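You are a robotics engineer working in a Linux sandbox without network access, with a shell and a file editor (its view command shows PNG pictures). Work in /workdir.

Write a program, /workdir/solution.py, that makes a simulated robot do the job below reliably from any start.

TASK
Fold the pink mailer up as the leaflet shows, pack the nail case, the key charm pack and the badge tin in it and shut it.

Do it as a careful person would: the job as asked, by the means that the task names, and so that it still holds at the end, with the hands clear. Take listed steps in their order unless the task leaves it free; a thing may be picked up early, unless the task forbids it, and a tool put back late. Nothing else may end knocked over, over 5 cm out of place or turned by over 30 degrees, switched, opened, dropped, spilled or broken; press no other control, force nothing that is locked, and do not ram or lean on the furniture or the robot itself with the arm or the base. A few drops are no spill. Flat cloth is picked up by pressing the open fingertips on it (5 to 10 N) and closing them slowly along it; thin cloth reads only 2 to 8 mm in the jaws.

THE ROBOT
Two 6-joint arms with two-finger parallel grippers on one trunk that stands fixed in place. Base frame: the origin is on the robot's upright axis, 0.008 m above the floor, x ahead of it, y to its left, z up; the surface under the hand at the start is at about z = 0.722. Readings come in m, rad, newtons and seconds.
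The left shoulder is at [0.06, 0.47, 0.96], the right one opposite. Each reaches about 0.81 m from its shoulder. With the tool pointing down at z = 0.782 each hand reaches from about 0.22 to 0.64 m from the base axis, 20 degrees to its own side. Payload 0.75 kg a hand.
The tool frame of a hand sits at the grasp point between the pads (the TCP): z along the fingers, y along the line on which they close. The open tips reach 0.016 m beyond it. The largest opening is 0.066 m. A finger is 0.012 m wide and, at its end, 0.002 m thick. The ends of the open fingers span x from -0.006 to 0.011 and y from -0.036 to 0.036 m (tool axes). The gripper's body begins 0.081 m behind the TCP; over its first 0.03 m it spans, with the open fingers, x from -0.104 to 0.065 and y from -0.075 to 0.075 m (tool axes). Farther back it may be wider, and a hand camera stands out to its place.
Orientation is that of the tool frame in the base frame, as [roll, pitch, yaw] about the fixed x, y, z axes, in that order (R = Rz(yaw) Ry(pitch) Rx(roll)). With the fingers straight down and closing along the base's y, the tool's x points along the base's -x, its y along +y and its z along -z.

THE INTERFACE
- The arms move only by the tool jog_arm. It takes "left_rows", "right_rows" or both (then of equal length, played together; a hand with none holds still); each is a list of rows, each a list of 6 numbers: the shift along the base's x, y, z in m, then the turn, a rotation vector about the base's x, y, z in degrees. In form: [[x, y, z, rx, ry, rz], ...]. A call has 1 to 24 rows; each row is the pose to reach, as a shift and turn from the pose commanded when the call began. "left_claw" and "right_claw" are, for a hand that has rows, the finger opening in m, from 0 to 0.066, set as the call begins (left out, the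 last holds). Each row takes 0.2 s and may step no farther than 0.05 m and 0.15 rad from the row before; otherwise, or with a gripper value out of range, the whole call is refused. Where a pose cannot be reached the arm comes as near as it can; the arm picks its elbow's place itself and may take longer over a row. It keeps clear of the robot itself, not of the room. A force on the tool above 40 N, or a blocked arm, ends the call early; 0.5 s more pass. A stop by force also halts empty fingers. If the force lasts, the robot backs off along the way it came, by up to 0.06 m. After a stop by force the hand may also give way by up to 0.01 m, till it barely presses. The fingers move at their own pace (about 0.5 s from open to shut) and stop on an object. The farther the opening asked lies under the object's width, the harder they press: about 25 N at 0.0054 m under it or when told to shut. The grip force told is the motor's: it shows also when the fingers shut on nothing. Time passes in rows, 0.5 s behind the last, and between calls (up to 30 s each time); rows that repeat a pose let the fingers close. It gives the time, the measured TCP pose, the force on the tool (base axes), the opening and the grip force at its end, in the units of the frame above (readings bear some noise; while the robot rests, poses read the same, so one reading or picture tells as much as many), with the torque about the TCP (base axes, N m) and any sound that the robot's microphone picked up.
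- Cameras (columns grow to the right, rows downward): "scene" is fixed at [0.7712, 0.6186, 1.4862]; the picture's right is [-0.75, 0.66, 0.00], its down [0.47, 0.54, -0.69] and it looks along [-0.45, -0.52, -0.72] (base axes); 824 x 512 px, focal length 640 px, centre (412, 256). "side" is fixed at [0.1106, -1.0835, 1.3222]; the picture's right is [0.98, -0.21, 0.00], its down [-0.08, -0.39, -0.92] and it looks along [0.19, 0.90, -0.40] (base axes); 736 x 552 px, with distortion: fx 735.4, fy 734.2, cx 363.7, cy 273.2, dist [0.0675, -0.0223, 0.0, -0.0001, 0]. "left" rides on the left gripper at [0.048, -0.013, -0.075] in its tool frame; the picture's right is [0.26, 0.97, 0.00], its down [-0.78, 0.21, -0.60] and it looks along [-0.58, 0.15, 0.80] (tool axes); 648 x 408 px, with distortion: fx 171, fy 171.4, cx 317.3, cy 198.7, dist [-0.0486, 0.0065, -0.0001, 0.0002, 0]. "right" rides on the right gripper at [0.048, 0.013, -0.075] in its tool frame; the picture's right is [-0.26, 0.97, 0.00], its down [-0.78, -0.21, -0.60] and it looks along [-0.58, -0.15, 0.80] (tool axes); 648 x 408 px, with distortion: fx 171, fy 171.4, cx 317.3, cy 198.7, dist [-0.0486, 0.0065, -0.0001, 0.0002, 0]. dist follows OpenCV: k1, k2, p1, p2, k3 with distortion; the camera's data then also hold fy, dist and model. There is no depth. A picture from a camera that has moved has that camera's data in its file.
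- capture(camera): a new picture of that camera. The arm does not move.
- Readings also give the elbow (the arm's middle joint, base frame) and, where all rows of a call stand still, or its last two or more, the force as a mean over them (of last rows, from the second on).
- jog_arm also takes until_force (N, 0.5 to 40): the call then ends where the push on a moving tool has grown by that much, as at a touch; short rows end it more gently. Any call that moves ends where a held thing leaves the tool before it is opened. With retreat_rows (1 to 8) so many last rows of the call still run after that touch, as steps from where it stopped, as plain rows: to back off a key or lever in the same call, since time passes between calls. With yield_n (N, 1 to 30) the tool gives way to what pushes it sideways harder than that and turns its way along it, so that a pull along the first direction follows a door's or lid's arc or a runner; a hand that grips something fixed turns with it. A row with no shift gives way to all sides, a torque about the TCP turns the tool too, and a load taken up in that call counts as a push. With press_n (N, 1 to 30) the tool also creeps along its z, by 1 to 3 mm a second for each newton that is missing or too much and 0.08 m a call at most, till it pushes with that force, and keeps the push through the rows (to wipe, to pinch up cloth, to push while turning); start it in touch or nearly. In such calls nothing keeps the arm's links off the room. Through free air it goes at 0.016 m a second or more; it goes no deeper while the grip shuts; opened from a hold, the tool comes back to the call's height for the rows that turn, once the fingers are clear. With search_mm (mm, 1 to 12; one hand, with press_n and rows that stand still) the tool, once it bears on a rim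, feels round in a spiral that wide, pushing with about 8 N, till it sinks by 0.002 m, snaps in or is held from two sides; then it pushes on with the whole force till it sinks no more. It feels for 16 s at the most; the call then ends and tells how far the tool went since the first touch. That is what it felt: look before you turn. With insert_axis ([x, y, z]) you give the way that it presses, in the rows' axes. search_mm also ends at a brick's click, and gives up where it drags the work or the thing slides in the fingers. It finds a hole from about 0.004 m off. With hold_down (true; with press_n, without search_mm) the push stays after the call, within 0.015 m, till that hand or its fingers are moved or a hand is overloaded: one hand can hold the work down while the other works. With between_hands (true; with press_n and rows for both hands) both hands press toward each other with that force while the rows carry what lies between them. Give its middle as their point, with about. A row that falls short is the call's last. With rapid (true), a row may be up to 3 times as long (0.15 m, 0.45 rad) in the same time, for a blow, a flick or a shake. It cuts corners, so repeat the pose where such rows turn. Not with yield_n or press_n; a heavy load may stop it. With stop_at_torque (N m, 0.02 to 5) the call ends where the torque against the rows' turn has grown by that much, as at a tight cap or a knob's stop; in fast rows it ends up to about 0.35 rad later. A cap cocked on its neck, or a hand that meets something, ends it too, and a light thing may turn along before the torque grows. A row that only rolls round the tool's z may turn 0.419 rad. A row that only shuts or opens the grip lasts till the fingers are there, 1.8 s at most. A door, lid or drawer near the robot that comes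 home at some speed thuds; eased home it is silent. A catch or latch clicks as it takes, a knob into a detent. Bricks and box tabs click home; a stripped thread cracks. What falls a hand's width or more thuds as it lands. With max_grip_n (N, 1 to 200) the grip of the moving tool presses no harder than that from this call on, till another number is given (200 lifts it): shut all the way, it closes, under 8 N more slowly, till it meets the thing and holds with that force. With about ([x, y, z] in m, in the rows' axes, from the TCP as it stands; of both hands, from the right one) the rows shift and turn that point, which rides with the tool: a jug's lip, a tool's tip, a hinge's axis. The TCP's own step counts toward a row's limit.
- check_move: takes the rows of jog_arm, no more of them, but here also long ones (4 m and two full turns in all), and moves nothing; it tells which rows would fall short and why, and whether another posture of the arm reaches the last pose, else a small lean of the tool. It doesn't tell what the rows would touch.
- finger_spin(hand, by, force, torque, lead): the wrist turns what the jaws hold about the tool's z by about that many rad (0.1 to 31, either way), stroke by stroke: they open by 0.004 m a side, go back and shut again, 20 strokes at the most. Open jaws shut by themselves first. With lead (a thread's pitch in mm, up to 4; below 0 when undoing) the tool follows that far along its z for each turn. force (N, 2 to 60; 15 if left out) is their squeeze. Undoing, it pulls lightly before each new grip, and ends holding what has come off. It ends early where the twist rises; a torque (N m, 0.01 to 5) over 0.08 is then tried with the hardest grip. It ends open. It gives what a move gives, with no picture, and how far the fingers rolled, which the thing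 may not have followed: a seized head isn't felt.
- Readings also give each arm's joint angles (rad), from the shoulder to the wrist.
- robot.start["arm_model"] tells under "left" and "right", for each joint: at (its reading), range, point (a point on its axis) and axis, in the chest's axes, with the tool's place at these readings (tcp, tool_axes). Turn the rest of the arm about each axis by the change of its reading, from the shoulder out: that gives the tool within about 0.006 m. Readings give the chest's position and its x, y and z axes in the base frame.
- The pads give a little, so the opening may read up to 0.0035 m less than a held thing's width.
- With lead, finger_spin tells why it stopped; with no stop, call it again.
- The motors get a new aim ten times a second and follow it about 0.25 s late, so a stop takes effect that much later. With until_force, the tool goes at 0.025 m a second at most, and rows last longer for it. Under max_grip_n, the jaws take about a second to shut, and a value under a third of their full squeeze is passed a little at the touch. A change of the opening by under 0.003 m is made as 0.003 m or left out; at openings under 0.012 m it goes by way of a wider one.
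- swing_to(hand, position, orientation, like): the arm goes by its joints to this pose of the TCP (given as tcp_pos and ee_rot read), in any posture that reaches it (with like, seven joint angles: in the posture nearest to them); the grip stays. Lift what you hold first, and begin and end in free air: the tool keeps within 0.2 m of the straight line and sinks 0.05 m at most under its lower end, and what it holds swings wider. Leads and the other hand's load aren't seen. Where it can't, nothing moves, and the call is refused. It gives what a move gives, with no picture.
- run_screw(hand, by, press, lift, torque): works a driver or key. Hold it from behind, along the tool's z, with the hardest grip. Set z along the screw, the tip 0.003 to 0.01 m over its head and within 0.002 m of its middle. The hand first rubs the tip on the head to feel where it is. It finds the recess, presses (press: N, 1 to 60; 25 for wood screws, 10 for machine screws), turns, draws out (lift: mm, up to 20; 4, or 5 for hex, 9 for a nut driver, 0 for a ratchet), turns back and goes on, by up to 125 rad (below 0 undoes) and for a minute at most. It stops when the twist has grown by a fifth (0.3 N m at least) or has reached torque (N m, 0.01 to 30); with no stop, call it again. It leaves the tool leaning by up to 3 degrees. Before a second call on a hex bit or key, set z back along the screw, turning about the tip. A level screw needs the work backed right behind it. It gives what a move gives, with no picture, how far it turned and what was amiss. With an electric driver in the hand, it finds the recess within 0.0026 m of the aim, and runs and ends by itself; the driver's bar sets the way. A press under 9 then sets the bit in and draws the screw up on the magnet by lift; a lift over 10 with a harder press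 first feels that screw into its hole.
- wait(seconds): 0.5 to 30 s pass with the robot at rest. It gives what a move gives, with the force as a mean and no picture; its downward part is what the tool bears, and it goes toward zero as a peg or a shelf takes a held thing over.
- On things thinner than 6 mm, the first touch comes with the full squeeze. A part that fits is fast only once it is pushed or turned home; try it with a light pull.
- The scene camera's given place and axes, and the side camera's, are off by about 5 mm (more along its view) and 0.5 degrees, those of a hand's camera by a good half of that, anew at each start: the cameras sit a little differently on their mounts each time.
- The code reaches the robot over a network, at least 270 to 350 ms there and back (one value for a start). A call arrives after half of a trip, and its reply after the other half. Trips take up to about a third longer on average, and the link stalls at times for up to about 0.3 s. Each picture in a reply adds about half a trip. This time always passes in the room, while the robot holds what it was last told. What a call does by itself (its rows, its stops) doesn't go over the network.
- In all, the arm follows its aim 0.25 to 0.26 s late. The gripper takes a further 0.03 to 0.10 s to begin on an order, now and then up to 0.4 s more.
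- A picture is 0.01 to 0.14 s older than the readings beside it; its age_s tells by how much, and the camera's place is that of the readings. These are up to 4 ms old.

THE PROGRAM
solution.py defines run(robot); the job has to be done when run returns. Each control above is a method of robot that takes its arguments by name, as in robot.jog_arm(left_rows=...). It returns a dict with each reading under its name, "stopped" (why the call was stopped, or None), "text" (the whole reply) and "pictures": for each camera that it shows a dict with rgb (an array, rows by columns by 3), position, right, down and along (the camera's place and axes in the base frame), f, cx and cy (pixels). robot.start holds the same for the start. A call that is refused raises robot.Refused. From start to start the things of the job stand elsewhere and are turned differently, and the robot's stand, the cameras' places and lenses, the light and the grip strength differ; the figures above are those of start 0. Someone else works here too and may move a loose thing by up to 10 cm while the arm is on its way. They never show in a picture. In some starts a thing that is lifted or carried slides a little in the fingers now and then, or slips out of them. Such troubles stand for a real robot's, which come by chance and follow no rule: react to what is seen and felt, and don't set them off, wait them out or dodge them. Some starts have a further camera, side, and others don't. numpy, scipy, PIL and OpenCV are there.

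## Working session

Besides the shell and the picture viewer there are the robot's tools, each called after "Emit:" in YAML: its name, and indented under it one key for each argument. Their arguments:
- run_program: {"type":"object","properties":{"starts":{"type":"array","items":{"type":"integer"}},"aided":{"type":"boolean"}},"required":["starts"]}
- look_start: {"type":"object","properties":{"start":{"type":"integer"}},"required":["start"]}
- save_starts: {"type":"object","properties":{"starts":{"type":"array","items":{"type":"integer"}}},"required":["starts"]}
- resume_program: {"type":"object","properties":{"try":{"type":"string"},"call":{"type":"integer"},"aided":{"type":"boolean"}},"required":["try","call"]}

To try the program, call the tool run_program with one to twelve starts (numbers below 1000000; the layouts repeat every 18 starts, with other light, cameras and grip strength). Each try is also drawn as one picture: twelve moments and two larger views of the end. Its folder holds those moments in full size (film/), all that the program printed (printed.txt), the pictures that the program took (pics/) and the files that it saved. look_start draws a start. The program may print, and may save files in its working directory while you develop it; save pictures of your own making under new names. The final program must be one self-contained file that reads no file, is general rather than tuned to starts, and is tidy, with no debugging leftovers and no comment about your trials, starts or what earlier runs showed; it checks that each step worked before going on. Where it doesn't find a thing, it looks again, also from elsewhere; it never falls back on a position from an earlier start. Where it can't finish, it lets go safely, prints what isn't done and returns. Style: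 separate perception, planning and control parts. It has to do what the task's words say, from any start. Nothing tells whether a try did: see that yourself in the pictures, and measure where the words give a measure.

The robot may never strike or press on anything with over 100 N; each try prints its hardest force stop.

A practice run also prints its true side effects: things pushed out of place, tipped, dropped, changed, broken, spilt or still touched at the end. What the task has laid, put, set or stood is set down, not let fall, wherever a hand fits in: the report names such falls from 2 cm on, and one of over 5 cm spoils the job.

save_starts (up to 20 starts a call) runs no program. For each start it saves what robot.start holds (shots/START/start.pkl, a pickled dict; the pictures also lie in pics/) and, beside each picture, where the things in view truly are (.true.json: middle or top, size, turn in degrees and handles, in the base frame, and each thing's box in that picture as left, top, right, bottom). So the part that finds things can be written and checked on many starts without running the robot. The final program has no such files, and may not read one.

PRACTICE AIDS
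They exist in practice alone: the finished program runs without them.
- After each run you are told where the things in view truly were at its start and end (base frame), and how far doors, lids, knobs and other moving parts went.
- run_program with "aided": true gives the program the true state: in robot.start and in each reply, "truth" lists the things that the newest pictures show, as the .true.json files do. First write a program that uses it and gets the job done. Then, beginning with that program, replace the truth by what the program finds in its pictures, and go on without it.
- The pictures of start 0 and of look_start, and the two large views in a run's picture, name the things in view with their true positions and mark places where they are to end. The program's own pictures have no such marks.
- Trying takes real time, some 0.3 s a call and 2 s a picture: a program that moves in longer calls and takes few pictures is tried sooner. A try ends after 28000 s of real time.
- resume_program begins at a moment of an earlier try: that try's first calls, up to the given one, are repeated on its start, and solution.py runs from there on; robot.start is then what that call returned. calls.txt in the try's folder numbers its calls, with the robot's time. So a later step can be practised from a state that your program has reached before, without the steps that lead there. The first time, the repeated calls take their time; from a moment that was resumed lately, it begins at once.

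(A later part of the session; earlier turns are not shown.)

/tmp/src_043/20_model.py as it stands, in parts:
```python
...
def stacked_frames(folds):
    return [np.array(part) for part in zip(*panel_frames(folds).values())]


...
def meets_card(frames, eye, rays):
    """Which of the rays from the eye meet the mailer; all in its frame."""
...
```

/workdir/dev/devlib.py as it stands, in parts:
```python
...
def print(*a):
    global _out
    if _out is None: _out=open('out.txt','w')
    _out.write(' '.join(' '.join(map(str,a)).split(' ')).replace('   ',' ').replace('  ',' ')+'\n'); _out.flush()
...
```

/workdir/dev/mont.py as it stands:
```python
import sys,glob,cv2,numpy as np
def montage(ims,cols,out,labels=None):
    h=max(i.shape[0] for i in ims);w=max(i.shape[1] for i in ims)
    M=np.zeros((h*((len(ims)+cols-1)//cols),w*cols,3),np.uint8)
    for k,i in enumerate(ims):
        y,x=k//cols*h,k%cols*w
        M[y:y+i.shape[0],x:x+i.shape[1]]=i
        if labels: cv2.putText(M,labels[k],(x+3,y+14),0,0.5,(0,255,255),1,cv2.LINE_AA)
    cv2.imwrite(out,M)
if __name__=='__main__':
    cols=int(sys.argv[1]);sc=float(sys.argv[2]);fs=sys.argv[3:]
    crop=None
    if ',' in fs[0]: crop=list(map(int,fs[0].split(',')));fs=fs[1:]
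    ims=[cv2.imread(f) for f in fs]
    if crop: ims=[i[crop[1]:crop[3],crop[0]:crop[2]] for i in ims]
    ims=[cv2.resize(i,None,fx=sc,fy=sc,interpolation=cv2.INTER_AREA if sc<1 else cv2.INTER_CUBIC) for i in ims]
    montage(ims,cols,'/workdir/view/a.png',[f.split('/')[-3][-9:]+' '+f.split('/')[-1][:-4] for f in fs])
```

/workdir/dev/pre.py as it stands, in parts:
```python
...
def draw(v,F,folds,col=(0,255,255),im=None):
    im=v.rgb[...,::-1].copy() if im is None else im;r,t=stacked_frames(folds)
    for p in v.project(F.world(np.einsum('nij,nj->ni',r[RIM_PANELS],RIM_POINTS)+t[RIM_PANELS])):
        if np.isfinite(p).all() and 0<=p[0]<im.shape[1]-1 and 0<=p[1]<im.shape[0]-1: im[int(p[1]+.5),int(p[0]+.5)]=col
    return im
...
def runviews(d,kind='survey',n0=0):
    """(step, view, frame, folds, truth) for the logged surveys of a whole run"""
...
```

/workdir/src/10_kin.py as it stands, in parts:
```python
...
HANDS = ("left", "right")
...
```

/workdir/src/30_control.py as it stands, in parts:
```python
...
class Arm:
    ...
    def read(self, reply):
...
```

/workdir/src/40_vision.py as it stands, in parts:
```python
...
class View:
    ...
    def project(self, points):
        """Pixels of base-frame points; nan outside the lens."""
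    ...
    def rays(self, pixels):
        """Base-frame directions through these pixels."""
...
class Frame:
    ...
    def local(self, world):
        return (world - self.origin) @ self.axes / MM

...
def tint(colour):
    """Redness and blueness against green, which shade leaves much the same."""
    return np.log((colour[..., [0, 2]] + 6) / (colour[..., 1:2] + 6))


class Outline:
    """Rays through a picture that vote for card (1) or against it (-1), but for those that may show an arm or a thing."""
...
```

Emit:
run_program:
  starts: [39,46,38,45,52,37]
  aided: true

```text
start 39: the program ran to its end; ended at 1133 s after 550 calls; force stops 0; side effects: none; picture: runs/046_start39/film.png
truly, at the start (base frame, m): pink mailer middle [0.429, 0.0, 0.727], turned -79.0 degrees; nail case middle [0.432, -0.332, 0.734], turned -39.0 degrees; pink mailer inside top [0.433, 0.0, 0.728], turned -79.0 degrees; key charm pack middle [0.616, -0.343, 0.734], turned -143.0 degrees; badge tin middle [0.4, 0.413, 0.734], turned -73.0 degrees; pink mailer right front ear middle [0.365, -0.137, 0.727], turned to -0.0 degrees (shut 90.0, open 0.0); pink mailer left front ear middle [0.318, 0.101, 0.727], turned to -0.0 degrees (shut 90.0, open 0.0); pink mailer left outer wall middle [0.404, 0.127, 0.727], turned to -0.0 degrees (shut 90.0, open 0.0); pink mailer left wall top middle [0.397, 0.161, 0.727], turned to 0.0 degrees (shut 90.0, open 0.0); pink mailer right inner wall middle [0.468, -0.196, 0.727], turned to 0.0 degrees (shut 90.0, open 0.0); pink mailer right wall top middle [0.461, -0.162, 0.727], turned to 0.0 degrees (shut 90.0, open 0.0); pink mailer left inner wall middle [0.39, 0.195, 0.727], turned to 0.0 degrees (shut 90.0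, open 0.0); pink mailer right outer wall middle [0.455, -0.128, 0.727], turned to -0.0 degrees (shut 90.0, open 0.0); pink mailer front wall middle [0.341, -0.018, 0.727], turned to 0.0 degrees (shut 90.0, open 0.0); pink mailer left back ear middle [0.493, 0.136, 0.727], turned to 0.0 degrees (shut 90.0, open 0.0); pink mailer right back ear middle [0.54, -0.102, 0.727], turned to 0.0 degrees (shut 90.0, open 0.0)
truly, at the end (base frame, m): pink mailer middle [0.387, 0.066, 0.727], turned -88.0 degrees; nail case middle [0.386, 0.009, 0.737], turned -1.0 degrees; pink mailer inside top [0.391, 0.066, 0.728], turned -88.0 degrees; key charm pack middle [0.386, 0.124, 0.737], turned -87.0 degrees; badge tin middle [0.387, 0.066, 0.737], turned -101.0 degrees; pink mailer left wall top middle [0.384, 0.161, 0.79], turned to 83.0 degrees (shut 90.0, open 0.0); pink mailer left lid wing middle [0.385, 0.153, 0.764], turned to 89.1 degrees (shut 90.0, open 0.0); pink mailer left outer wall middle [0.384, 0.164, 0.758], turned to 89.6 degrees (shut 90.0, open 0.0); pink mailer left front ear middle [0.351, 0.16, 0.757], turned to 89.5 degrees (shut 90.0, open 0.0); pink mailer left inner wall middle [0.384, 0.157, 0.76], turned to 96.3 degrees (shut 90.0, open 0.0); pink mailer left back ear middle [0.416, 0.162, 0.756], turned to 89.5 degrees (shut 90.0, open 0.0); pink mailer right wall top middle [0.39, -0.03, 0.79], turned to 80.9 degrees (shut 90.0, open 0.0); pink mailer lid middle [0.387, 0.066, 0.787], turned to 91.1 degrees (shut 90.0, open 0.0); pink mailer right outer wall middle [0.39, -0.033, 0.758], turned to 89.6 degrees (shut 90.0, open 0.0); pink mailer right front ear middle [0.357, -0.03, 0.757], turned to 89.5 degrees (shut 90.0, open 0.0); pink mailer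 right lid wing middle [0.39, -0.022, 0.764], turned to 89.1 degrees (shut 90.0, open 0.0)
truly, parts that move: pink mailer right front ear turns from 90 (shut) to 0 (open) degrees: -0 at the start, -11.3 to 171.5 on the way, 89.5 at the end; pink mailer left front ear turns from 90 (shut) to 0 (open) degrees: -0 at the start, -11 to 169.7 on the way, 89.5 at the end; pink mailer left outer wall turns from 90 (shut) to 0 (open) degrees: -0 at the start, -0 to 90.4 on the way, 89.6 at the end; pink mailer left wall top turns from 90 (shut) to 0 (open) degrees: 0 at the start, -3.4 to 99 on the way, 83 at the end; pink mailer right inner wall turns from 90 (shut) to 0 (open) degrees: 0 at the start, 0 to 110.7 on the way, 98.3 at the end; pink mailer right wall top turns from 90 (shut) to 0 (open) degrees: 0 at the start, -3.9 to 99.2 on the way, 80.9 at the end; pink mailer left inner wall turns from 90 (shut) to 0 (open) degrees: 0 at the start, 0 to 108.7 on the way, 96.3 at the end; pink mailer right outer wall turns from 90 (shut) to 0 (open) degrees: -0 at the start, -6 to 90.4 on the way, 89.6 at the end

start 46: the program ran to its end; ended at 1326 s after 655 calls; force stops 0; side effects: none; picture: runs/046_start46/film.png
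truly, at the start (base frame, m): pink mailer middle [0.393, -0.059, 0.73], turned -24.0 degrees; nail case middle [0.477, -0.506, 0.737], turned 122.0 degrees; pink mailer inside top [0.394, -0.055, 0.732], turned -24.0 degrees; key charm pack middle [0.422, -0.281, 0.738], turned 130.0 degrees; badge tin middle [0.318, 0.264, 0.738], turned 129.0 degrees; pink mailer left back ear middle [0.318, 0.072, 0.73], turned to 0.0 degrees (shut 90.0, open 0.0); pink mailer back wall middle [0.429, 0.024, 0.73], turned to -0.0 degrees (shut 90.0, open 0.0); pink mailer left outer wall middle [0.274, -0.006, 0.73], turned to -0.0 degrees (shut 90.0, open 0.0); pink mailer front wall middle [0.356, -0.141, 0.73], turned to 0.0 degrees (shut 90.0, open 0.0); pink mailer left lid wing middle [0.364, 0.151, 0.73], turned to 0.0 degrees (shut 90.0, open 0.0); pink mailer left wall top middle [0.242, 0.008, 0.73], turned to -0.0 degrees (shut 90.0, open 0.0); pink mailer right front ear middle [0.468, -0.189, 0.73], turned to -0.0 degrees (shut 90.0, open 0.0); pink mailer lid middle [0.465, 0.106, 0.73], turned to -0.0 degrees (shut 90.0, open 0.0); pink mailer left inner wall middle [0.211, 0.022, 0.73], turned to -0.0 degrees (shut 90.0, open 0.0); pink mailer left front ear middle [0.246, -0.091, 0.73], turned to -0.0 degrees (shut 90.0, open 0.0); pink mailer right back ear middle [0.54, -0.026, 0.73], turned to 0.0 degrees (shut 90.0, open 0.0)
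truly, at the end (base frame, m): pink mailer middle [0.324, 0.032, 0.73], turned -69.0 degrees; nail case middle [0.345, -0.023, 0.74], turned -158.0 degrees; pink mailer inside top [0.327, 0.033, 0.732], turned -69.0 degrees; key charm pack middle [0.31, 0.085, 0.741], turned -70.0 degrees; badge tin middle [0.33, 0.03, 0.741], turned 149.0 degrees; pink mailer left lid wing middle [0.322, 0.126, 0.85], turned to 85.8 degrees (shut 90.0, open 0.0); pink mailer right lid wing middle [0.385, -0.04, 0.85], turned to 84.7 degrees (shut 90.0, open 0.0); pink mailer tuck flap middle [0.351, 0.042, 0.923], turned to 53.2 degrees (shut 90.0, open 0.0); pink mailer left wall top middle [0.29, 0.121, 0.794], turned to 86.6 degrees (shut 90.0, open 0.0); pink mailer right wall top middle [0.357, -0.057, 0.794], turned to 81.1 degrees (shut 90.0, open 0.0); pink mailer lid middle [0.375, 0.051, 0.851], turned to 1.6 degrees (shut 90.0, open 0.0); pink mailer left outer wall middle [0.289, 0.124, 0.762], turned to 89.6 degrees (shut 90.0, open 0.0); pink mailer right front ear middle [0.326, -0.069, 0.761], turned to 89.5 degrees (shut 90.0, open 0.0); pink mailer left inner wall middle [0.292, 0.118, 0.763], turned to 92.7 degrees (shut 90.0, open 0.0); pink mailer left back ear middle [0.32, 0.132, 0.76], turned to 89.5 degrees (shut 90.0, open 0.0); pink mailer right outer wall middle [0.358, -0.06, 0.762], turned to 89.6 degrees (shut 90.0, open 0.0)
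truly, parts that move: pink mailer left back ear turns from 90 (shut) to 0 (open) degrees: 0 at the start, -34.1 to 167 on the way, 89.5 at the end; pink mailer back wall turns from 90 (shut) to 0 (open) degrees: -0 at the start, -0 to 107.8 on the way, 91.2 at the end; pink mailer left outer wall turns from 90 (shut) to 0 (open) degrees: -0 at the start, -0 to 90.4 on the way, 89.6 at the end; pink mailer front wall turns from 90 (shut) to 0 (open) degrees: 0 at the start, 0 to 142.4 on the way, 89.7 at the end; pink mailer left lid wing turns from 90 (shut) to 0 (open) degrees: 0 at the start, 0 to 162.6 on the way, 85.8 at the end; pink mailer left wall top turns from 90 (shut) to 0 (open) degrees: -0 at the start, -3.4 to 99.4 on the way, 86.6 at the end; pink mailer right front ear turns from 90 (shut) to 0 (open) degrees: -0 at the start, -11.2 to 170.6 on the way, 89.5 at the end; pink mailer lid turns from 90 (shut) to 0 (open) degrees: -0 at the start, -0.8 to 3.4 on the way, 1.6 at the end

start 38: the program ran to its end; ended at 1173 s after 572 calls; force stops 0; side effects: none; picture: runs/046_start38/film.png
truly, at the start (base frame, m): pink mailer middle [0.249, -0.12, 0.722], turned -105.0 degrees; nail case middle [0.293, -0.513, 0.729], turned 59.0 degrees; pink mailer inside top [0.253, -0.121, 0.723], turned -105.0 degrees; key charm pack middle [0.445, -0.376, 0.729], turned 25.0 degrees; badge tin middle [0.252, 0.169, 0.729], turned 153.0 degrees; pink mailer left outer wall middle [0.283, 0.005, 0.722], turned to -0.0 degrees (shut 90.0, open 0.0); pink mailer left back ear middle [0.367, -0.026, 0.722], turned to 0.0 degrees (shut 90.0, open 0.0); pink mailer left wall top middle [0.292, 0.039, 0.722], turned to 0.0 degrees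 (shut 90.0, open 0.0); pink mailer left inner wall middle [0.3, 0.072, 0.722], turned to 0.0 degrees (shut 90.0, open 0.0); pink mailer left front ear middle [0.194, 0.02, 0.722], turned to -0.0 degrees (shut 90.0, open 0.0); pink mailer back wall middle [0.337, -0.144, 0.722], turned to -0.0 degrees (shut 90.0, open 0.0); pink mailer front wall middle [0.162, -0.097, 0.722], turned to 0.0 degrees (shut 90.0, open 0.0); pink mailer left lid wing middle [0.452, -0.06, 0.722], turned to 0.0 degrees (shut 90.0, open 0.0); pink mailer lid middle [0.423, -0.166, 0.722], turned to -0.0 degrees (shut 90.0, open 0.0); pink mailer right outer wall middle [0.216, -0.246, 0.722], turned to -0.0 degrees (shut 90.0, open 0.0); pink mailer right back ear middle [0.304, -0.26, 0.722], turned to 0.0 degrees (shut 90.0, open 0.0)
truly, at the end (base frame, m): pink mailer middle [0.387, 0.052, 0.722], turned -90.0 degrees; nail case middle [0.387, -0.001, 0.732], turned -1.0 degrees; pink mailer inside top [0.391, 0.052, 0.723], turned -90.0 degrees; key charm pack middle [0.387, 0.108, 0.732], turned 91.0 degrees; badge tin middle [0.39, 0.052, 0.732], turned 153.0 degrees; pink mailer left wall top middle [0.387, 0.148, 0.785], turned to 82.7 degrees (shut 90.0, open 0.0); pink mailer left lid wing middle [0.388, 0.14, 0.759], turned to 89.1 degrees (shut 90.0, open 0.0); pink mailer left outer wall middle [0.387, 0.151, 0.754], turned to 89.6 degrees (shut 90.0, open 0.0); pink mailer left front ear middle [0.354, 0.148, 0.752], turned to 89.5 degrees (shut 90.0, open 0.0); pink mailer left inner wall middle [0.387, 0.144, 0.755], turned to 96.6 degrees (shut 90.0, open 0.0); pink mailer left back ear middle [0.419, 0.148, 0.751], turned to 89.5 degrees (shut 90.0, open 0.0); pink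 mailer right wall top middle [0.387, -0.043, 0.785], turned to 84.7 degrees (shut 90.0, open 0.0); pink mailer lid middle [0.387, 0.052, 0.782], turned to 91.1 degrees (shut 90.0, open 0.0); pink mailer right outer wall middle [0.387, -0.046, 0.754], turned to 89.6 degrees (shut 90.0, open 0.0); pink mailer right lid wing middle [0.388, -0.035, 0.759], turned to 89.1 degrees (shut 90.0, open 0.0); pink mailer right front ear middle [0.354, -0.043, 0.752], turned to 89.5 degrees (shut 90.0, open 0.0)
truly, parts that move: pink mailer left outer wall turns from 90 (shut) to 0 (open) degrees: -0 at the start, -0.1 to 90.4 on the way, 89.6 at the end; pink mailer left back ear turns from 90 (shut) to 0 (open) degrees: 0 at the start, -34.4 to 166.6 on the way, 89.5 at the end; pink mailer left wall top turns from 90 (shut) to 0 (open) degrees: 0 at the start, -4 to 99.3 on the way, 82.7 at the end; pink mailer left inner wall turns from 90 (shut) to 0 (open) degrees: 0 at the start, 0 to 107.9 on the way, 96.6 at the end; pink mailer left front ear turns from 90 (shut) to 0 (open) degrees: -0 at the start, -12.3 to 172 on the way, 89.5 at the end; pink mailer back wall turns from 90 (shut) to 0 (open) degrees: -0 at the start, -0 to 91.2 on the way, 91.2 at the end; pink mailer front wall turns from 90 (shut) to 0 (open) degrees: 0 at the start, 0 to 143.1 on the way, 89.2 at the end; pink mailer left lid wing turns from 90 (shut) to 0 (open) degrees: 0 at the start, 0 to 163.3 on the way, 89.1 at the end

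start 45: the program ran to its end; ended at 1091 s after 540 calls; force stops 0; side effects: none; picture: runs/046_start45/film.png
truly, at the start (base frame, m): pink mailer middle [0.35, -0.01, 0.741], turned -129.0 degrees; nail case middle [0.29, -0.389, 0.748], turned 48.0 degrees; pink mailer inside top [0.353, -0.012, 0.743], turned -129.0 degrees; key charm pack middle [0.58, -0.32, 0.749], turned 23.0 degrees; badge tin middle [0.379, 0.328, 0.749], turned 92.0 degrees; pink mailer left front ear middle [0.356, 0.141, 0.741], turned to -0.0 degrees (shut 90.0, open 0.0); pink mailer front wall middle [0.28, 0.047, 0.741], turned to 0.0 degrees (shut 90.0, open 0.0); pink mailer left outer wall middle [0.431, 0.092, 0.741], turned to -0.0 degrees (shut 90.0, open 0.0); pink mailer left wall top middle [0.453, 0.119, 0.741], turned to 0.0 degrees (shut 90.0, open 0.0); pink mailer left inner wall middle [0.475, 0.145, 0.741], turned to 0.0 degrees (shut 90.0, open 0.0); pink mailer right back ear middle [0.344, -0.16, 0.741], turned to 0.0 degrees (shut 90.0, open 0.0); pink mailer right lid wing middle [0.421, -0.209, 0.741], turned to 0.0 degrees (shut 90.0, open 0.0); pink mailer left back ear middle [0.495, 0.029, 0.741], turned to 0.0 degrees (shut 90.0, open 0.0); pink mailer back wall middle [0.421, -0.067, 0.741], turned to -0.0 degrees (shut 90.0, open 0.0); pink mailer right wall top middle [0.247, -0.138, 0.741], turned to 0.0 degrees (shut 90.0, open 0.0); pink mailer right outer wall middle [0.269, -0.111, 0.741], turned to -0.0 degrees (shut 90.0, open 0.0)
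truly, at the end (base frame, m): pink mailer middle [0.391, 0.064, 0.741], turned -89.0 degrees; nail case middle [0.393, 0.007, 0.751], turned 180.0 degrees; pink mailer inside top [0.395, 0.065, 0.743], turned -89.0 degrees; key charm pack middle [0.389, 0.119, 0.752], turned 92.0 degrees; badge tin middle [0.395, 0.06, 0.752], turned 64.0 degrees; pink mailer left wall top middle [0.389, 0.16, 0.805], turned to 83.0 degrees (shut 90.0, open 0.0); pink mailer left lid wing middle [0.39, 0.152, 0.779], turned to 89.1 degrees (shut 90.0, open 0.0); pink mailer left outer wall middle [0.389, 0.163, 0.773], turned to 89.6 degrees (shut 90.0, open 0.0); pink mailer left front ear middle [0.356, 0.159, 0.772], turned to 89.5 degrees (shut 90.0, open 0.0); pink mailer left inner wall middle [0.389, 0.156, 0.774], turned to 96.3 degrees (shut 90.0, open 0.0); pink mailer left back ear middle [0.421, 0.16, 0.771], turned to 89.5 degrees (shut 90.0, open 0.0); pink mailer right wall top middle [0.393, -0.031, 0.805], turned to 82.3 degrees (shut 90.0, open 0.0); pink mailer lid middle [0.391, 0.065, 0.802], turned to 91.1 degrees (shut 90.0, open 0.0); pink mailer right outer wall middle [0.393, -0.034, 0.773], turned to 89.6 degrees (shut 90.0, open 0.0); pink mailer right front ear middle [0.36, -0.031, 0.772], turned to 89.5 degrees (shut 90.0, open 0.0); pink mailer right lid wing middle [0.394, -0.023, 0.779], turned to 89.1 degrees (shut 90.0, open 0.0)
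truly, parts that move: pink mailer left front ear turns from 90 (shut) to 0 (open) degrees: -0 at the start, -12.2 to 171.5 on the way, 89.5 at the end; pink mailer front wall turns from 90 (shut) to 0 (open) degrees: 0 at the start, 0 to 143 on the way, 89.2 at the end; pink mailer left outer wall turns from 90 (shut) to 0 (open) degrees: -0 at the start, -0 to 90.4 on the way, 89.6 at the end; pink mailer left wall top turns from 90 (shut) to 0 (open) degrees: 0 at the start, -3.7 to 99.3 on the way, 83 at the end; pink mailer left inner wall turns from 90 (shut) to 0 (open) degrees: 0 at the start, 0 to 110.5 on the way, 96.3 at the end; pink mailer right back ear turns from 90 (shut) to 0 (open) degrees: 0 at the start, -30.3 to 166.4 on the way, 89.5 at the end; pink mailer right lid wing turns from 90 (shut) to 0 (open) degrees: 0 at the start, -1.5 to 168.1 on the way, 89.1 at the end; pink mailer left back ear turns from 90 (shut) to 0 (open) degrees: 0 at the start, -34 to 163.3 on the way, 89.5 at the end

start 52: the program ran to its end; ended at 1606 s after 733 calls; force stops 0; side effects: none; picture: runs/046_start52/film.png
truly, at the start (base frame, m): pink mailer middle [0.391, -0.03, 0.74], turned -27.0 degrees; nail case middle [0.416, -0.273, 0.747], turned -177.0 degrees; pink mailer inside top [0.393, -0.026, 0.742], turned -27.0 degrees; key charm pack middle [0.337, -0.367, 0.748], turned 0.0 degrees; badge tin middle [0.333, 0.456, 0.748], turned 32.0 degrees; pink mailer right front ear middle [0.459, -0.164, 0.74], turned to -0.0 degrees (shut 90.0, open 0.0); pink mailer left back ear middle [0.323, 0.105, 0.74], turned to 0.0 degrees (shut 90.0, open 0.0); pink mailer left lid wing middle [0.374, 0.181, 0.74], turned to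 0.0 degrees (shut 90.0, open 0.0); pink mailer front wall middle [0.351, -0.11, 0.74], turned to 0.0 degrees (shut 90.0, open 0.0); pink mailer left outer wall middle [0.275, 0.029, 0.74], turned to -0.0 degrees (shut 90.0, open 0.0); pink mailer back wall middle [0.432, 0.051, 0.74], turned to -0.0 degrees (shut 90.0, open 0.0); pink mailer left wall top middle [0.244, 0.045, 0.74], turned to 0.0 degrees (shut 90.0, open 0.0); pink mailer left inner wall middle [0.214, 0.06, 0.74], turned to 0.0 degrees (shut 90.0, open 0.0); pink mailer lid middle [0.472, 0.131, 0.74], turned to -0.0 degrees (shut 90.0, open 0.0); pink mailer right outer wall middle [0.507, -0.088, 0.74], turned to -0.0 degrees (shut 90.0, open 0.0); pink mailer right wall top middle [0.539, -0.104, 0.74], turned to 0.0 degrees (shut 90.0, open 0.0)
truly, at the end (base frame, m): pink mailer middle [0.33, 0.036, 0.74], turned -68.0 degrees; nail case middle [0.349, -0.017, 0.75], turned -160.0 degrees; pink mailer inside top [0.333, 0.038, 0.742], turned -68.0 degrees; key charm pack middle [0.317, 0.091, 0.751], turned -69.0 degrees; badge tin middle [0.332, 0.035, 0.751], turned -24.0 degrees; pink mailer left lid wing middle [0.325, 0.131, 0.86], turned to 84.7 degrees (shut 90.0, open 0.0); pink mailer right lid wing middle [0.392, -0.032, 0.86], turned to 91.3 degrees (shut 90.0, open 0.0); pink mailer tuck flap middle [0.356, 0.047, 0.933], turned to 53.7 degrees (shut 90.0, open 0.0); pink mailer left wall top middle [0.293, 0.124, 0.804], turned to 80.7 degrees (shut 90.0, open 0.0); pink mailer right wall top middle [0.366, -0.052, 0.804], turned to 79.9 degrees (shut 90.0, open 0.0); pink mailer lid middle [0.38, 0.057, 0.861], turned to 1.6 degrees (shut 90.0, open 0.0); pink mailer left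 outer wall middle [0.292, 0.127, 0.772], turned to 89.6 degrees (shut 90.0, open 0.0); pink mailer left inner wall middle [0.295, 0.121, 0.773], turned to 98.5 degrees (shut 90.0, open 0.0); pink mailer right front ear middle [0.335, -0.064, 0.771], turned to 89.5 degrees (shut 90.0, open 0.0); pink mailer left back ear middle [0.323, 0.136, 0.77], turned to 89.5 degrees (shut 90.0, open 0.0); pink mailer right outer wall middle [0.367, -0.055, 0.772], turned to 89.7 degrees (shut 90.0, open 0.0)
truly, parts that move: pink mailer right front ear turns from 90 (shut) to 0 (open) degrees: -0 at the start, -11.2 to 170.8 on the way, 89.5 at the end; pink mailer left back ear turns from 90 (shut) to 0 (open) degrees: 0 at the start, -34.3 to 163.5 on the way, 89.5 at the end; pink mailer left lid wing turns from 90 (shut) to 0 (open) degrees: 0 at the start, 0 to 162.9 on the way, 84.7 at the end; pink mailer front wall turns from 90 (shut) to 0 (open) degrees: 0 at the start, 0 to 142.4 on the way, 89.8 at the end; pink mailer left outer wall turns from 90 (shut) to 0 (open) degrees: -0 at the start, -0 to 90.4 on the way, 89.6 at the end; pink mailer back wall turns from 90 (shut) to 0 (open) degrees: -0 at the start, -0 to 91.2 on the way, 91.2 at the end; pink mailer left wall top turns from 90 (shut) to 0 (open) degrees: 0 at the start, -3.3 to 99.3 on the way, 80.7 at the end; pink mailer left inner wall turns from 90 (shut) to 0 (open) degrees: 0 at the start, 0 to 111.7 on the way, 98.5 at the end

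start 37: the program ran to its end; ended at 1177 s after 572 calls; force stops 0; side effects: none; picture: runs/046_start37/film.png
truly, at the start (base frame, m): pink mailer middle [0.32, 0.046, 0.733], turned -107.0 degrees; nail case middle [0.422, -0.291, 0.74], turned -39.0 degrees; pink mailer inside top [0.324, 0.045, 0.734], turned -107.0 degrees; key charm pack middle [0.282, -0.378, 0.74], turned -167.0 degrees; badge tin middle [0.506, 0.289, 0.74], turned 174.0 degrees; pink mailer right lid wing middle [0.46, -0.112, 0.733], turned to 0.0 degrees (shut 90.0, open 0.0); pink mailer right back ear middle [0.37, -0.096, 0.733], turned to 0.0 degrees (shut 90.0, open 0.0); pink mailer right inner wall middle [0.261, -0.144, 0.733], turned to 0.0 degrees (shut 90.0, open 0.0); pink mailer right wall top middle [0.271, -0.111, 0.733], turned to 0.0 degrees (shut 90.0, open 0.0); pink mailer left outer wall middle [0.358, 0.171, 0.733], turned to -0.0 degrees (shut 90.0, open 0.0); pink mailer right outer wall middle [0.282, -0.078, 0.733], turned to -0.0 degrees (shut 90.0, open 0.0); pink mailer left front ear middle [0.27, 0.188, 0.733], turned to -0.0 degrees (shut 90.0, open 0.0); pink mailer left wall top middle [0.368, 0.204, 0.733], turned to 0.0 degrees (shut 90.0, open 0.0); pink mailer front wall middle [0.234, 0.073, 0.733], turned to 0.0 degrees (shut 90.0, open 0.0); pink mailer left back ear middle [0.441, 0.136, 0.733], turned to 0.0 degrees (shut 90.0, open 0.0); pink mailer back wall middle [0.407, 0.02, 0.733], turned to -0.0 degrees (shut 90.0, open 0.0)
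truly, at the end (base frame, m): pink mailer middle [0.381, 0.065, 0.733], turned -89.0 degrees; nail case middle [0.383, 0.008, 0.743], turned 1.0 degrees; pink mailer inside top [0.385, 0.065, 0.734], turned -89.0 degrees; key charm pack middle [0.383, 0.119, 0.743], turned -90.0 degrees; badge tin middle [0.383, 0.06, 0.743], turned 174.0 degrees; pink mailer left wall top middle [0.379, 0.161, 0.796], turned to 85.0 degrees (shut 90.0, open 0.0); pink mailer left lid wing middle [0.38, 0.153, 0.77], turned to 89.1 degrees (shut 90.0, open 0.0); pink mailer left outer wall middle [0.379, 0.164, 0.764], turned to 89.6 degrees (shut 90.0, open 0.0); pink mailer left front ear middle [0.346, 0.16, 0.763], turned to 89.5 degrees (shut 90.0, open 0.0); pink mailer left inner wall middle [0.38, 0.157, 0.765], turned to 94.3 degrees (shut 90.0, open 0.0); pink mailer left back ear middle [0.412, 0.161, 0.762], turned to 89.5 degrees (shut 90.0, open 0.0); pink mailer right wall top middle [0.382, -0.03, 0.796], turned to 81.0 degrees (shut 90.0, open 0.0); pink mailer lid middle [0.381, 0.065, 0.793], turned to 91.1 degrees (shut 90.0, open 0.0); pink mailer right outer wall middle [0.382, -0.033, 0.764], turned to 89.6 degrees (shut 90.0, open 0.0); pink mailer right lid wing middle [0.382, -0.022, 0.77], turned to 89.1 degrees (shut 90.0, open 0.0); pink mailer right front ear middle [0.349, -0.03, 0.763], turned to 89.5 degrees (shut 90.0, open 0.0)
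truly, parts that move: pink mailer right lid wing turns from 90 (shut) to 0 (open) degrees: 0 at the start, -1.5 to 164.3 on the way, 89.1 at the end; pink mailer right back ear turns from 90 (shut) to 0 (open) degrees: 0 at the start, -30.5 to 170.6 on the way, 89.5 at the end; pink mailer right inner wall turns from 90 (shut) to 0 (open) degrees: 0 at the start, 0 to 110.9 on the way, 98.3 at the end; pink mailer right wall top turns from 90 (shut) to 0 (open) degrees: 0 at the start, -3.8 to 98.1 on the way, 81 at the end; pink mailer left outer wall turns from 90 (shut) to 0 (open) degrees: -0 at the start, -0 to 90.4 on the way, 89.6 at the end; pink mailer right outer wall turns from 90 (shut) to 0 (open) degrees: -0 at the start, -4.6 to 90.4 on the way, 89.6 at the end; pink mailer left front ear turns from 90 (shut) to 0 (open) degrees: -0 at the start, -12.4 to 171.6 on the way, 89.5 at the end; pink mailer left wall top turns from 90 (shut) to 0 (open) degrees: 0 at the start, -3.3 to 99.3 on the way, 85 at the end
```

```bash
cd /workdir && dev/s
```

```text
== runs/046_start37: STEP 18 shut the lid t1176 (381,65,1) llw=89 l=91 rlw=89 tf=88 call 572
ITEMS nail [ 3 -55 12] 0; key [ 4 54 12] 0; badg [ 4 -4 12] -7;
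== runs/046_start38: STEP 18 shut the lid t1172 (387,52,0) llw=89 l=91 rlw=89 tf=88 call 572
ITEMS nail [ 2 -54 12] 0; key [ 2 56 12] 1; badg [ 5 -1 12] -26;
== runs/046_start39: STEP 18 shut the lid t1133 (387,66,2) llw=89 l=91 rlw=89 tf=88 call 550
ITEMS nail [ -2 -54 12] -2; key [ 1 59 12] 1; badg [ 0 1 12] -13;
== runs/046_start45: STEP 18 shut the lid t1091 (391,64,1) llw=89 l=91 rlw=89 tf=88 call 540
ITEMS nail [ 1 -56 11] -1; key [ 0 53 12] 0; badg [ 5 -4 12] -27;
== runs/046_start46: STEP 17 bend the lid's right flaps t1169 (388,-9,-1) llw=86 rlw=85 tf=53 call 568
Could not shut the lid: provoked.
LETGO 590 shut shut_lid (324,32,21) l=2
Could not shut the lid: the left hand cannot reach [0.3 0.1 0.8].
LETGO 609 shut hold move sample (324,32,21) 
Could not shut the lid: the left hand cannot reach [0.3 0.1 0.8].
LETGO 626 shut hold move sample (324,32,21) 
Could not shut the lid: the left hand cannot reach [0.3 0.1 0.8].
LETGO 643 shut hold move sample (324,32,21) 
EXC gave up shut the lid (324,32,21) bw=91 fw=90 lbe=90 lfe=90 liw=93 llw=86 low=90 lwt=87 l=2 rbe=90 rfe=90 riw=98 rlw=85 row=90 rwt=81 tf=53
ITEMS nail [ 2 -55 11] -1; key [ 1 54 12] 0; badg [ 4 -4 12] 40;
== runs/046_start52: STEP 17 bend the lid's right flaps t1408 (396,-5,-1) llw=85 rlw=92 tf=54 call 640
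Could not roll the left side over and lock it: the side wall's tabs did not take.
LETGO 434 roll_side (396,4,2) 
Could not bend the lid's right flaps: the mailer does not look as it should.
LETGO 611 fold_lid_flaps survey survey require (396,-5,0) 
Could not shut the lid: the mailer does not look as it should.
LETGO 659 shut release survey survey require (388,57,0) 
Could not shut the lid: provoked.
LETGO 687 shut shut_lid (330,36,22) l=2
Could not shut the lid: the left hand cannot reach [0.3 0.1 0.8].
LETGO 704 shut hold move sample (330,36,22) 
Could not shut the lid: the left hand cannot reach [0.3 0.1 0.8].
LETGO 721 shut hold move sample (330,36,22) 
EXC gave up shut the lid (330,36,22) bw=91 fw=90 lbe=90 lfe=90 liw=98 llw=85 low=90 lwt=81 l=2 rbe=90 rfe=90 riw=99 rlw=91 row=90 rwt=80 tf=54
ITEMS nail [ -1 -54 11] -2; key [ 3 54 12] 0; badg [ 0 -3 12] -44;
```

```bash
cd /workdir && for d in runs/046*; do echo $d $(grep -oE "survey . \[[0-9.]+, [0-9.]+" $d/out.txt | awk '{print $4}' | sort -n | head -6 | tr '\n' ' ') '|' $(grep -oE "trim . \[[0-9.]+, [0-9.]+" $d/out.txt | awk '{print $4}' | sort -n | head -2 | tr '\n' ' ') '|' $(grep squeezed $d/out.txt | grep -oE "[lr] w[0-9]+" | awk '{sub("w","",$2); if($2>5) printf $1$2" "}') $(grep -oE "ajar [-0-9.]+" $d/out.txt); done; grep -B3 "does not look" runs/046_start52/out.txt | cut -c1-150; sed -n '/^STEP 11/,/^STEP 12/p' runs/046_start52/out.txt | cut -c1-180; grep "lid guided" runs/046_start{37,38}/out.txt -h | cut -c15-90
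```

```text
runs/046_start37 0.77 0.78 0.79 0.8 0.82 0.83 | 0.78 0.92 | r8 l8 ajar 1.0
runs/046_start38 0.81 0.81 0.81 0.82 0.82 0.82 | 0.92 0.92 | r8 l8 ajar -0.3
runs/046_start39 0.8 0.82 0.83 0.83 0.84 0.84 | 0.76 0.89 | r8 l8 ajar 1.0
runs/046_start45 0.83 0.83 0.85 0.85 0.85 0.85 | 0.93 0.93 | r8 l8 ajar 1.6
runs/046_start46 0.79 0.81 0.82 0.82 0.83 0.83 | 0.91 0.92 | r8 l8
runs/046_start52 0.51 0.68 0.7 0.7 0.71 0.71 | 0.71 0.76 | r8 l8 l8
595 survey l [414.0, 0.76] d[-2.7 1.1 1.1] -0.0 (396,3,0) 
602 survey r [348.0, 0.74] d[-3.2 -2.7 1.1] 0.5 lbe:83/90 (398,-5,0) 
611 survey r [346.0, 0.51] d[-1.2 -2.7 1.1] 0.5 lbe:83/90 (396,-5,0) rlw=86
Could not bend the lid's right flaps: the mailer does not look as it should.
--
647 survey l [425.0, 0.7] d[-3.9 0.2 1.1] 0.3 lw:91/85 (396,-5,-1) 
649 survey l [426.0, 0.7] d[-4. 0.4 1.1] 0.3 lw:91/85 lo:83/90 (396,-5,-1) 
659 survey l [424.0, 0.68] d[-3. 3. 1.1] 0.0 lw:91/85 lo:83/90 lbe:82/90 (388,57,0) 
Could not shut the lid: the mailer does not look as it should.
STEP 11 roll the right side over and lock it t850 (397,-4,-3) bw=88 fw=89 lbe=87 lfe=89 liw=18 rbe=90 rfe=90 riw=99 row=90 rwt=80 call 384
390 survey l [327.0, 0.85] d[-1.4 2.4 1.1] 0.1 (397,-4,-3) 
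392 survey r [322.0, 0.8] d[-1.7 -2.1 1.1] 0.2 rbe:83/90 (397,-4,-3) 
401 survey l [292.0, 0.85] d[-2.7 2.5 1.1] -1.2 rbe:83/90 (395,6,3) 
413 survey l [243.0, 0.83] d[-2.6 1.3 1.1] 0.1 rbe:83/90 (396,6,2) lbe=90 liw=22 low=47 lwt=28
421 squeezed t938 (397,3,2) liw=112 low=90 lwt=68 | l w8 q32 F[ 8 -11 2] e[ 2 -2 8] r w2 q33 F[ 2 0 13] e[ 1 -2 0]
NOTE 423 ['heard: click, click']
424 dragged down t943 (396,4,2) liw=99 lwt=81 | l w10 q9 F[ 5 -9 18] e[-2 -2 -2] r w2 q33 F[ 2 2 12] e[ 1 -2 0]
434 survey l [317.0, 0.83] d[-4. 1.1 1.1] 0.3 rbe:83/90 (396,4,2) 
Could not roll the left side over and lock it: the side wall's tabs did not take.
LETGO 434 roll_side (396,4,2) 
449 survey r [311.0, 0.86] d[-2.1 3.8 1.1] 1.0 lt:64/81 lo:67/90 li:54/98 (396,4,2) 
457 survey l [319.0, 0.83] d[-4.4 1.5 1.1] -0.8 rbe:82/90 li:54/98 (395,4,3) 
465 squeezed t1026 (396,1,2) | l w8 q33 F[ 10 -13 -2] e[ 1 -1 5] r w2 q33 F[ 3 0 13] e[ 1 -3 0]
468 dragged down t1030 (396,2,2) | l w10 q9 F[ 9 -12 18] e[ 0 -2 0] r w2 q32 F[ 2 0 14] e[ 1 -2 0]
478 survey l [295.0, 0.81] d[-3.8 1.6 1.1] -0.7 rbe:82/90 (395,3,3) 
STEP 12 roll the left side over and lock it t1048 (395,3,3) bw=89 fw=90 lbe=90 lfe=90 liw=98 low=90 lwt=81 rbe=90 rfe=90 riw=99 row=90 rwt=80 call 478
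 t1139 (381,62,0) | l w54 q0 F[ 3 -2 5] e[-3 -2 0]
 t1141 (381,62,0) l=4 tf=82 | l w66 q0 F[ 16 -14 2] e[ 0 -1 4]
 t1143 (381,62,0) l=7 tf=96 | l w66 q0 F[ 16 -12 2] e[ 0 -1 5]
 t1145 (382,62,0) l=15 tf=102 | l w55 q0 F[ 13 -10 1] e[ 0 -1 6]
 t1147 (381,62,0) l=25 tf=107 | l w51 q2 F[ 10 -10 3] e[ 3 -2 10]
 t1151 (381,62,0) llw=88 l=39 rlw=88 tf=115 | l w49 q3 F[ 8 -9 2] e[ 1 -2 7]
 t1155 (383,61,0) l=52 tf=119 | l w47 q2 F[ 5 -7 1] e[ 1 -3 6]
 t1157 (383,61,0) l=64 | l w49 q2 F[ 0 -1 8] e[-1 -3 1]
 t1159 (385,62,0) l=69 tf=111 | l w52 q0 F[ 0 -1 11] e[ 2 -2 4]
 t1139 (386,49,-1) tf=57 | l w62 q0 F[ 2 -2 6] e[ 0 -1 3]
 t1141 (386,49,-1) l=5 tf=82 | l w66 q0 F[12 -8 -1] e[1 0 2]
 t1143 (386,49,-1) l=9 tf=93 | l w66 q0 F[ 19 -15 2] e[1 0 5]
 t1145 (386,49,-1) l=16 tf=103 | l w55 q0 F[ 16 -12 1] e[ 1 -2 4]
 t1147 (386,49,-1) l=27 tf=105 | l w51 q2 F[ 13 -12 3] e[ 1 -3 9]
 t1150 (386,49,-1) l=41 tf=113 | l w48 q2 F[ 10 -12 1] e[ 0 -3 5]
 t1152 (388,49,-1) l=54 tf=115 | l w48 q3 F[ 7 -11 0] e[ 0 -3 3]
 t1154 (390,49,-1) llw=88 l=64 tf=114 | l w48 q2 F[ 0 -3 8] e[ 0 -2 1]
 t1156 (392,50,-1) l=70 tf=107 | l w52 q0 F[ 0 -1 15] e[ 3 -2 5]
```

```bash
cd /workdir && cat > dev/votes.py <<'E'
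# votes.py run n1 n2 ...: surveys with card votes and true outline
exec(open('/workdir/dev/pre.py').read())
ims=[]
for kind in('survey','trim'):
 for st,v,F,f,T in runviews('/workdir/runs/'+sys.argv[1],kind):
  if str(v.n) in sys.argv[2:]:
    o=Outline(v,F.origin,30000);im=draw(v,F,f);raw=v.rgb[...,::-1].copy()
    for p,w in zip(v.project(o.eye+o.rays),o.votes):
        if np.isfinite(p).all() and 0<=p[0]<647 and 0<=p[1]<407: im[int(p[1]+.5),int(p[0]+.5)]=(0,255,0) if w>0 else (255,0,0)
    ims.append(np.hstack([raw,im]));print(v.n,v.table.round(2).tolist(),v.pink.round(2).tolist())
cv2.imwrite('/workdir/view/v.png',np.vstack(ims))
E
python3 dev/votes.py 046_start52 434 611
```

```text
434 [-0.07000000029802322, -0.1599999964237213] [0.3799999952316284, 0.0]
611 [-0.019999999552965164, -0.03999999910593033] [0.38999998569488525, 0.029999999329447746]
```

View /workdir/view/v.png

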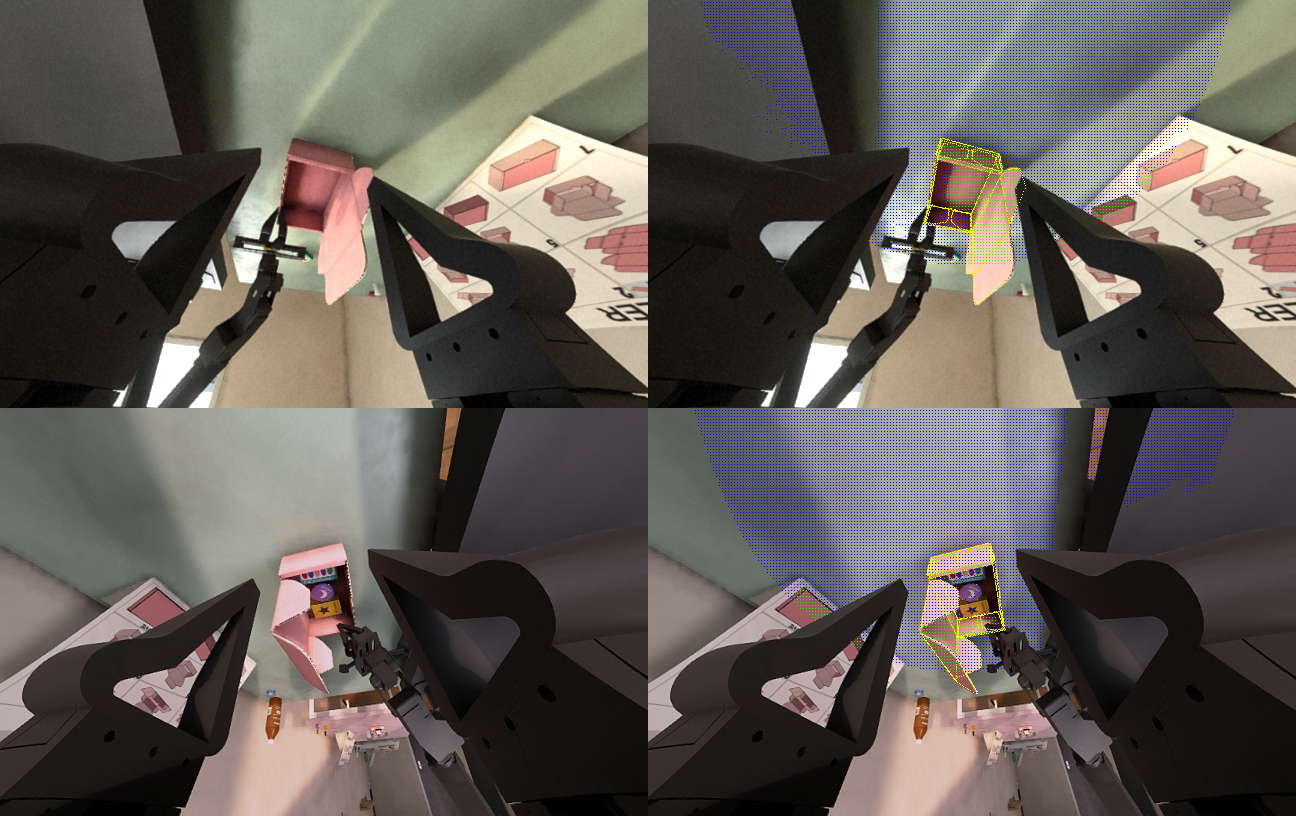

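```bash
cd /workdir && for d in runs/04[46]*; do echo $d $(grep -E "heard|^STEP 1[012] " $d/out.txt | sed -E "s/^STEP ([0-9]+).*/S\1/; s/NOTE [0-9]+ //; s/heard: //; s/[][']//g" | tr '\n' ' '); done; cat > /tmp/v3.py <<'E'
exec(open('/workdir/dev/pre.py').read())
for d in ('046_start52','046_start37','046_start46','044_start0','044_start25'):
  for h in HANDS:
    I=[];O=[]
    for st,v,F,f,T in runviews('runs/'+d):
        if v.name!=h or not 9<st<14: continue
        px=np.mgrid[2:648:3,2:408:3].reshape(2,-1).T;rays=v.rays(px);c=v.smooth[px[:,1],px[:,0]]
        m=meets_card(stacked_frames(f),F.local(v.place),rays@F.axes).reshape(216,136).astype(np.uint8)
        i=cv2.erode(m,np.ones((3,3))).ravel()>0;o=(cv2.dilate(m,np.ones((25,25)))-cv2.dilate(m,np.ones((5,5)))).ravel()>0
        off=tint(c)-v.pink;lit=c.max(1)>70;I.append(off[i&lit,0]);O.append(off[o&lit&(rays[:,2]<-.5),0])
    print(d,h,np.percentile(np.concatenate(I),[3,6,12,25,50,90,97]).round(2).tolist(),np.percentile(np.concatenate(O),[50,75,90,97]).round(2).tolist())
E
python3 /tmp/v3.py | sed -E 's/([0-9]\.[0-9]{2})[0-9]+/\1/g'
```

```text
runs/044_start0 S10 click, click S11 click, click S12
runs/044_start25 S10 click, click S11 click, click S12
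runs/044_start28
runs/044_start3 S10 click, click S11 click, click S12
runs/044_start31 S10 click, click S11 click, click S12
runs/044_start32 S10 click, click S11 click, click S12
runs/046_start37 S10 click, click S11 click, click S12
runs/046_start38 S10 click, click S11 click, click S12
runs/046_start39 S10 click, click S11 click, click S12
runs/046_start45 S10 click, click S11 click, click S12
runs/046_start46 S10 click, click S11 click, click S12
runs/046_start52 S10 click, click S11 click, click S12
046_start52 left [-0.31, -0.28, -0.24, -0.15, 0.03, 0.34, 0.48] [-0.44, -0.42, -0.41, -0.39]
046_start52 right [-0.25, -0.18, -0.09, -0.03, 0.01, 0.2, 0.42] [-0.4, -0.38, -0.37, -0.33]
046_start37 left [-0.02, -0.01, -0.01, -0.0, 0.01, 0.11, 0.21] [-0.45, -0.44, -0.43, -0.42]
046_start37 right [-0.01, -0.01, -0.01, 0.0, 0.02, 0.08, 0.23] [-0.46, -0.45, -0.43, -0.41]
046_start46 left [-0.04, -0.02, -0.01, 0.0, 0.02, 0.16, 0.32] [-0.54, -0.51, -0.47, -0.44]
046_start46 right [-0.01, -0.01, -0.0, 0.01, 0.02, 0.11, 0.18] [-0.46, -0.45, -0.44, -0.42]
044_start0 left [-0.02, -0.01, -0.0, 0.01, 0.04, 0.21, 0.34] [-0.5, -0.49, -0.48, -0.46]
044_start0 right [-0.03, -0.02, -0.01, 0.0, 0.02, 0.13, 0.24] [-0.55, -0.53, -0.52, -0.5]
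044_start25 left [-0.01, -0.01, -0.0, 0.0, 0.02, 0.13, 0.23] [-0.42, -0.41, -0.41, -0.4]
044_start25 right [-0.02, -0.02, -0.01, -0.0, 0.01, 0.12, 0.22] [-0.45, -0.44, -0.44, -0.42]
```

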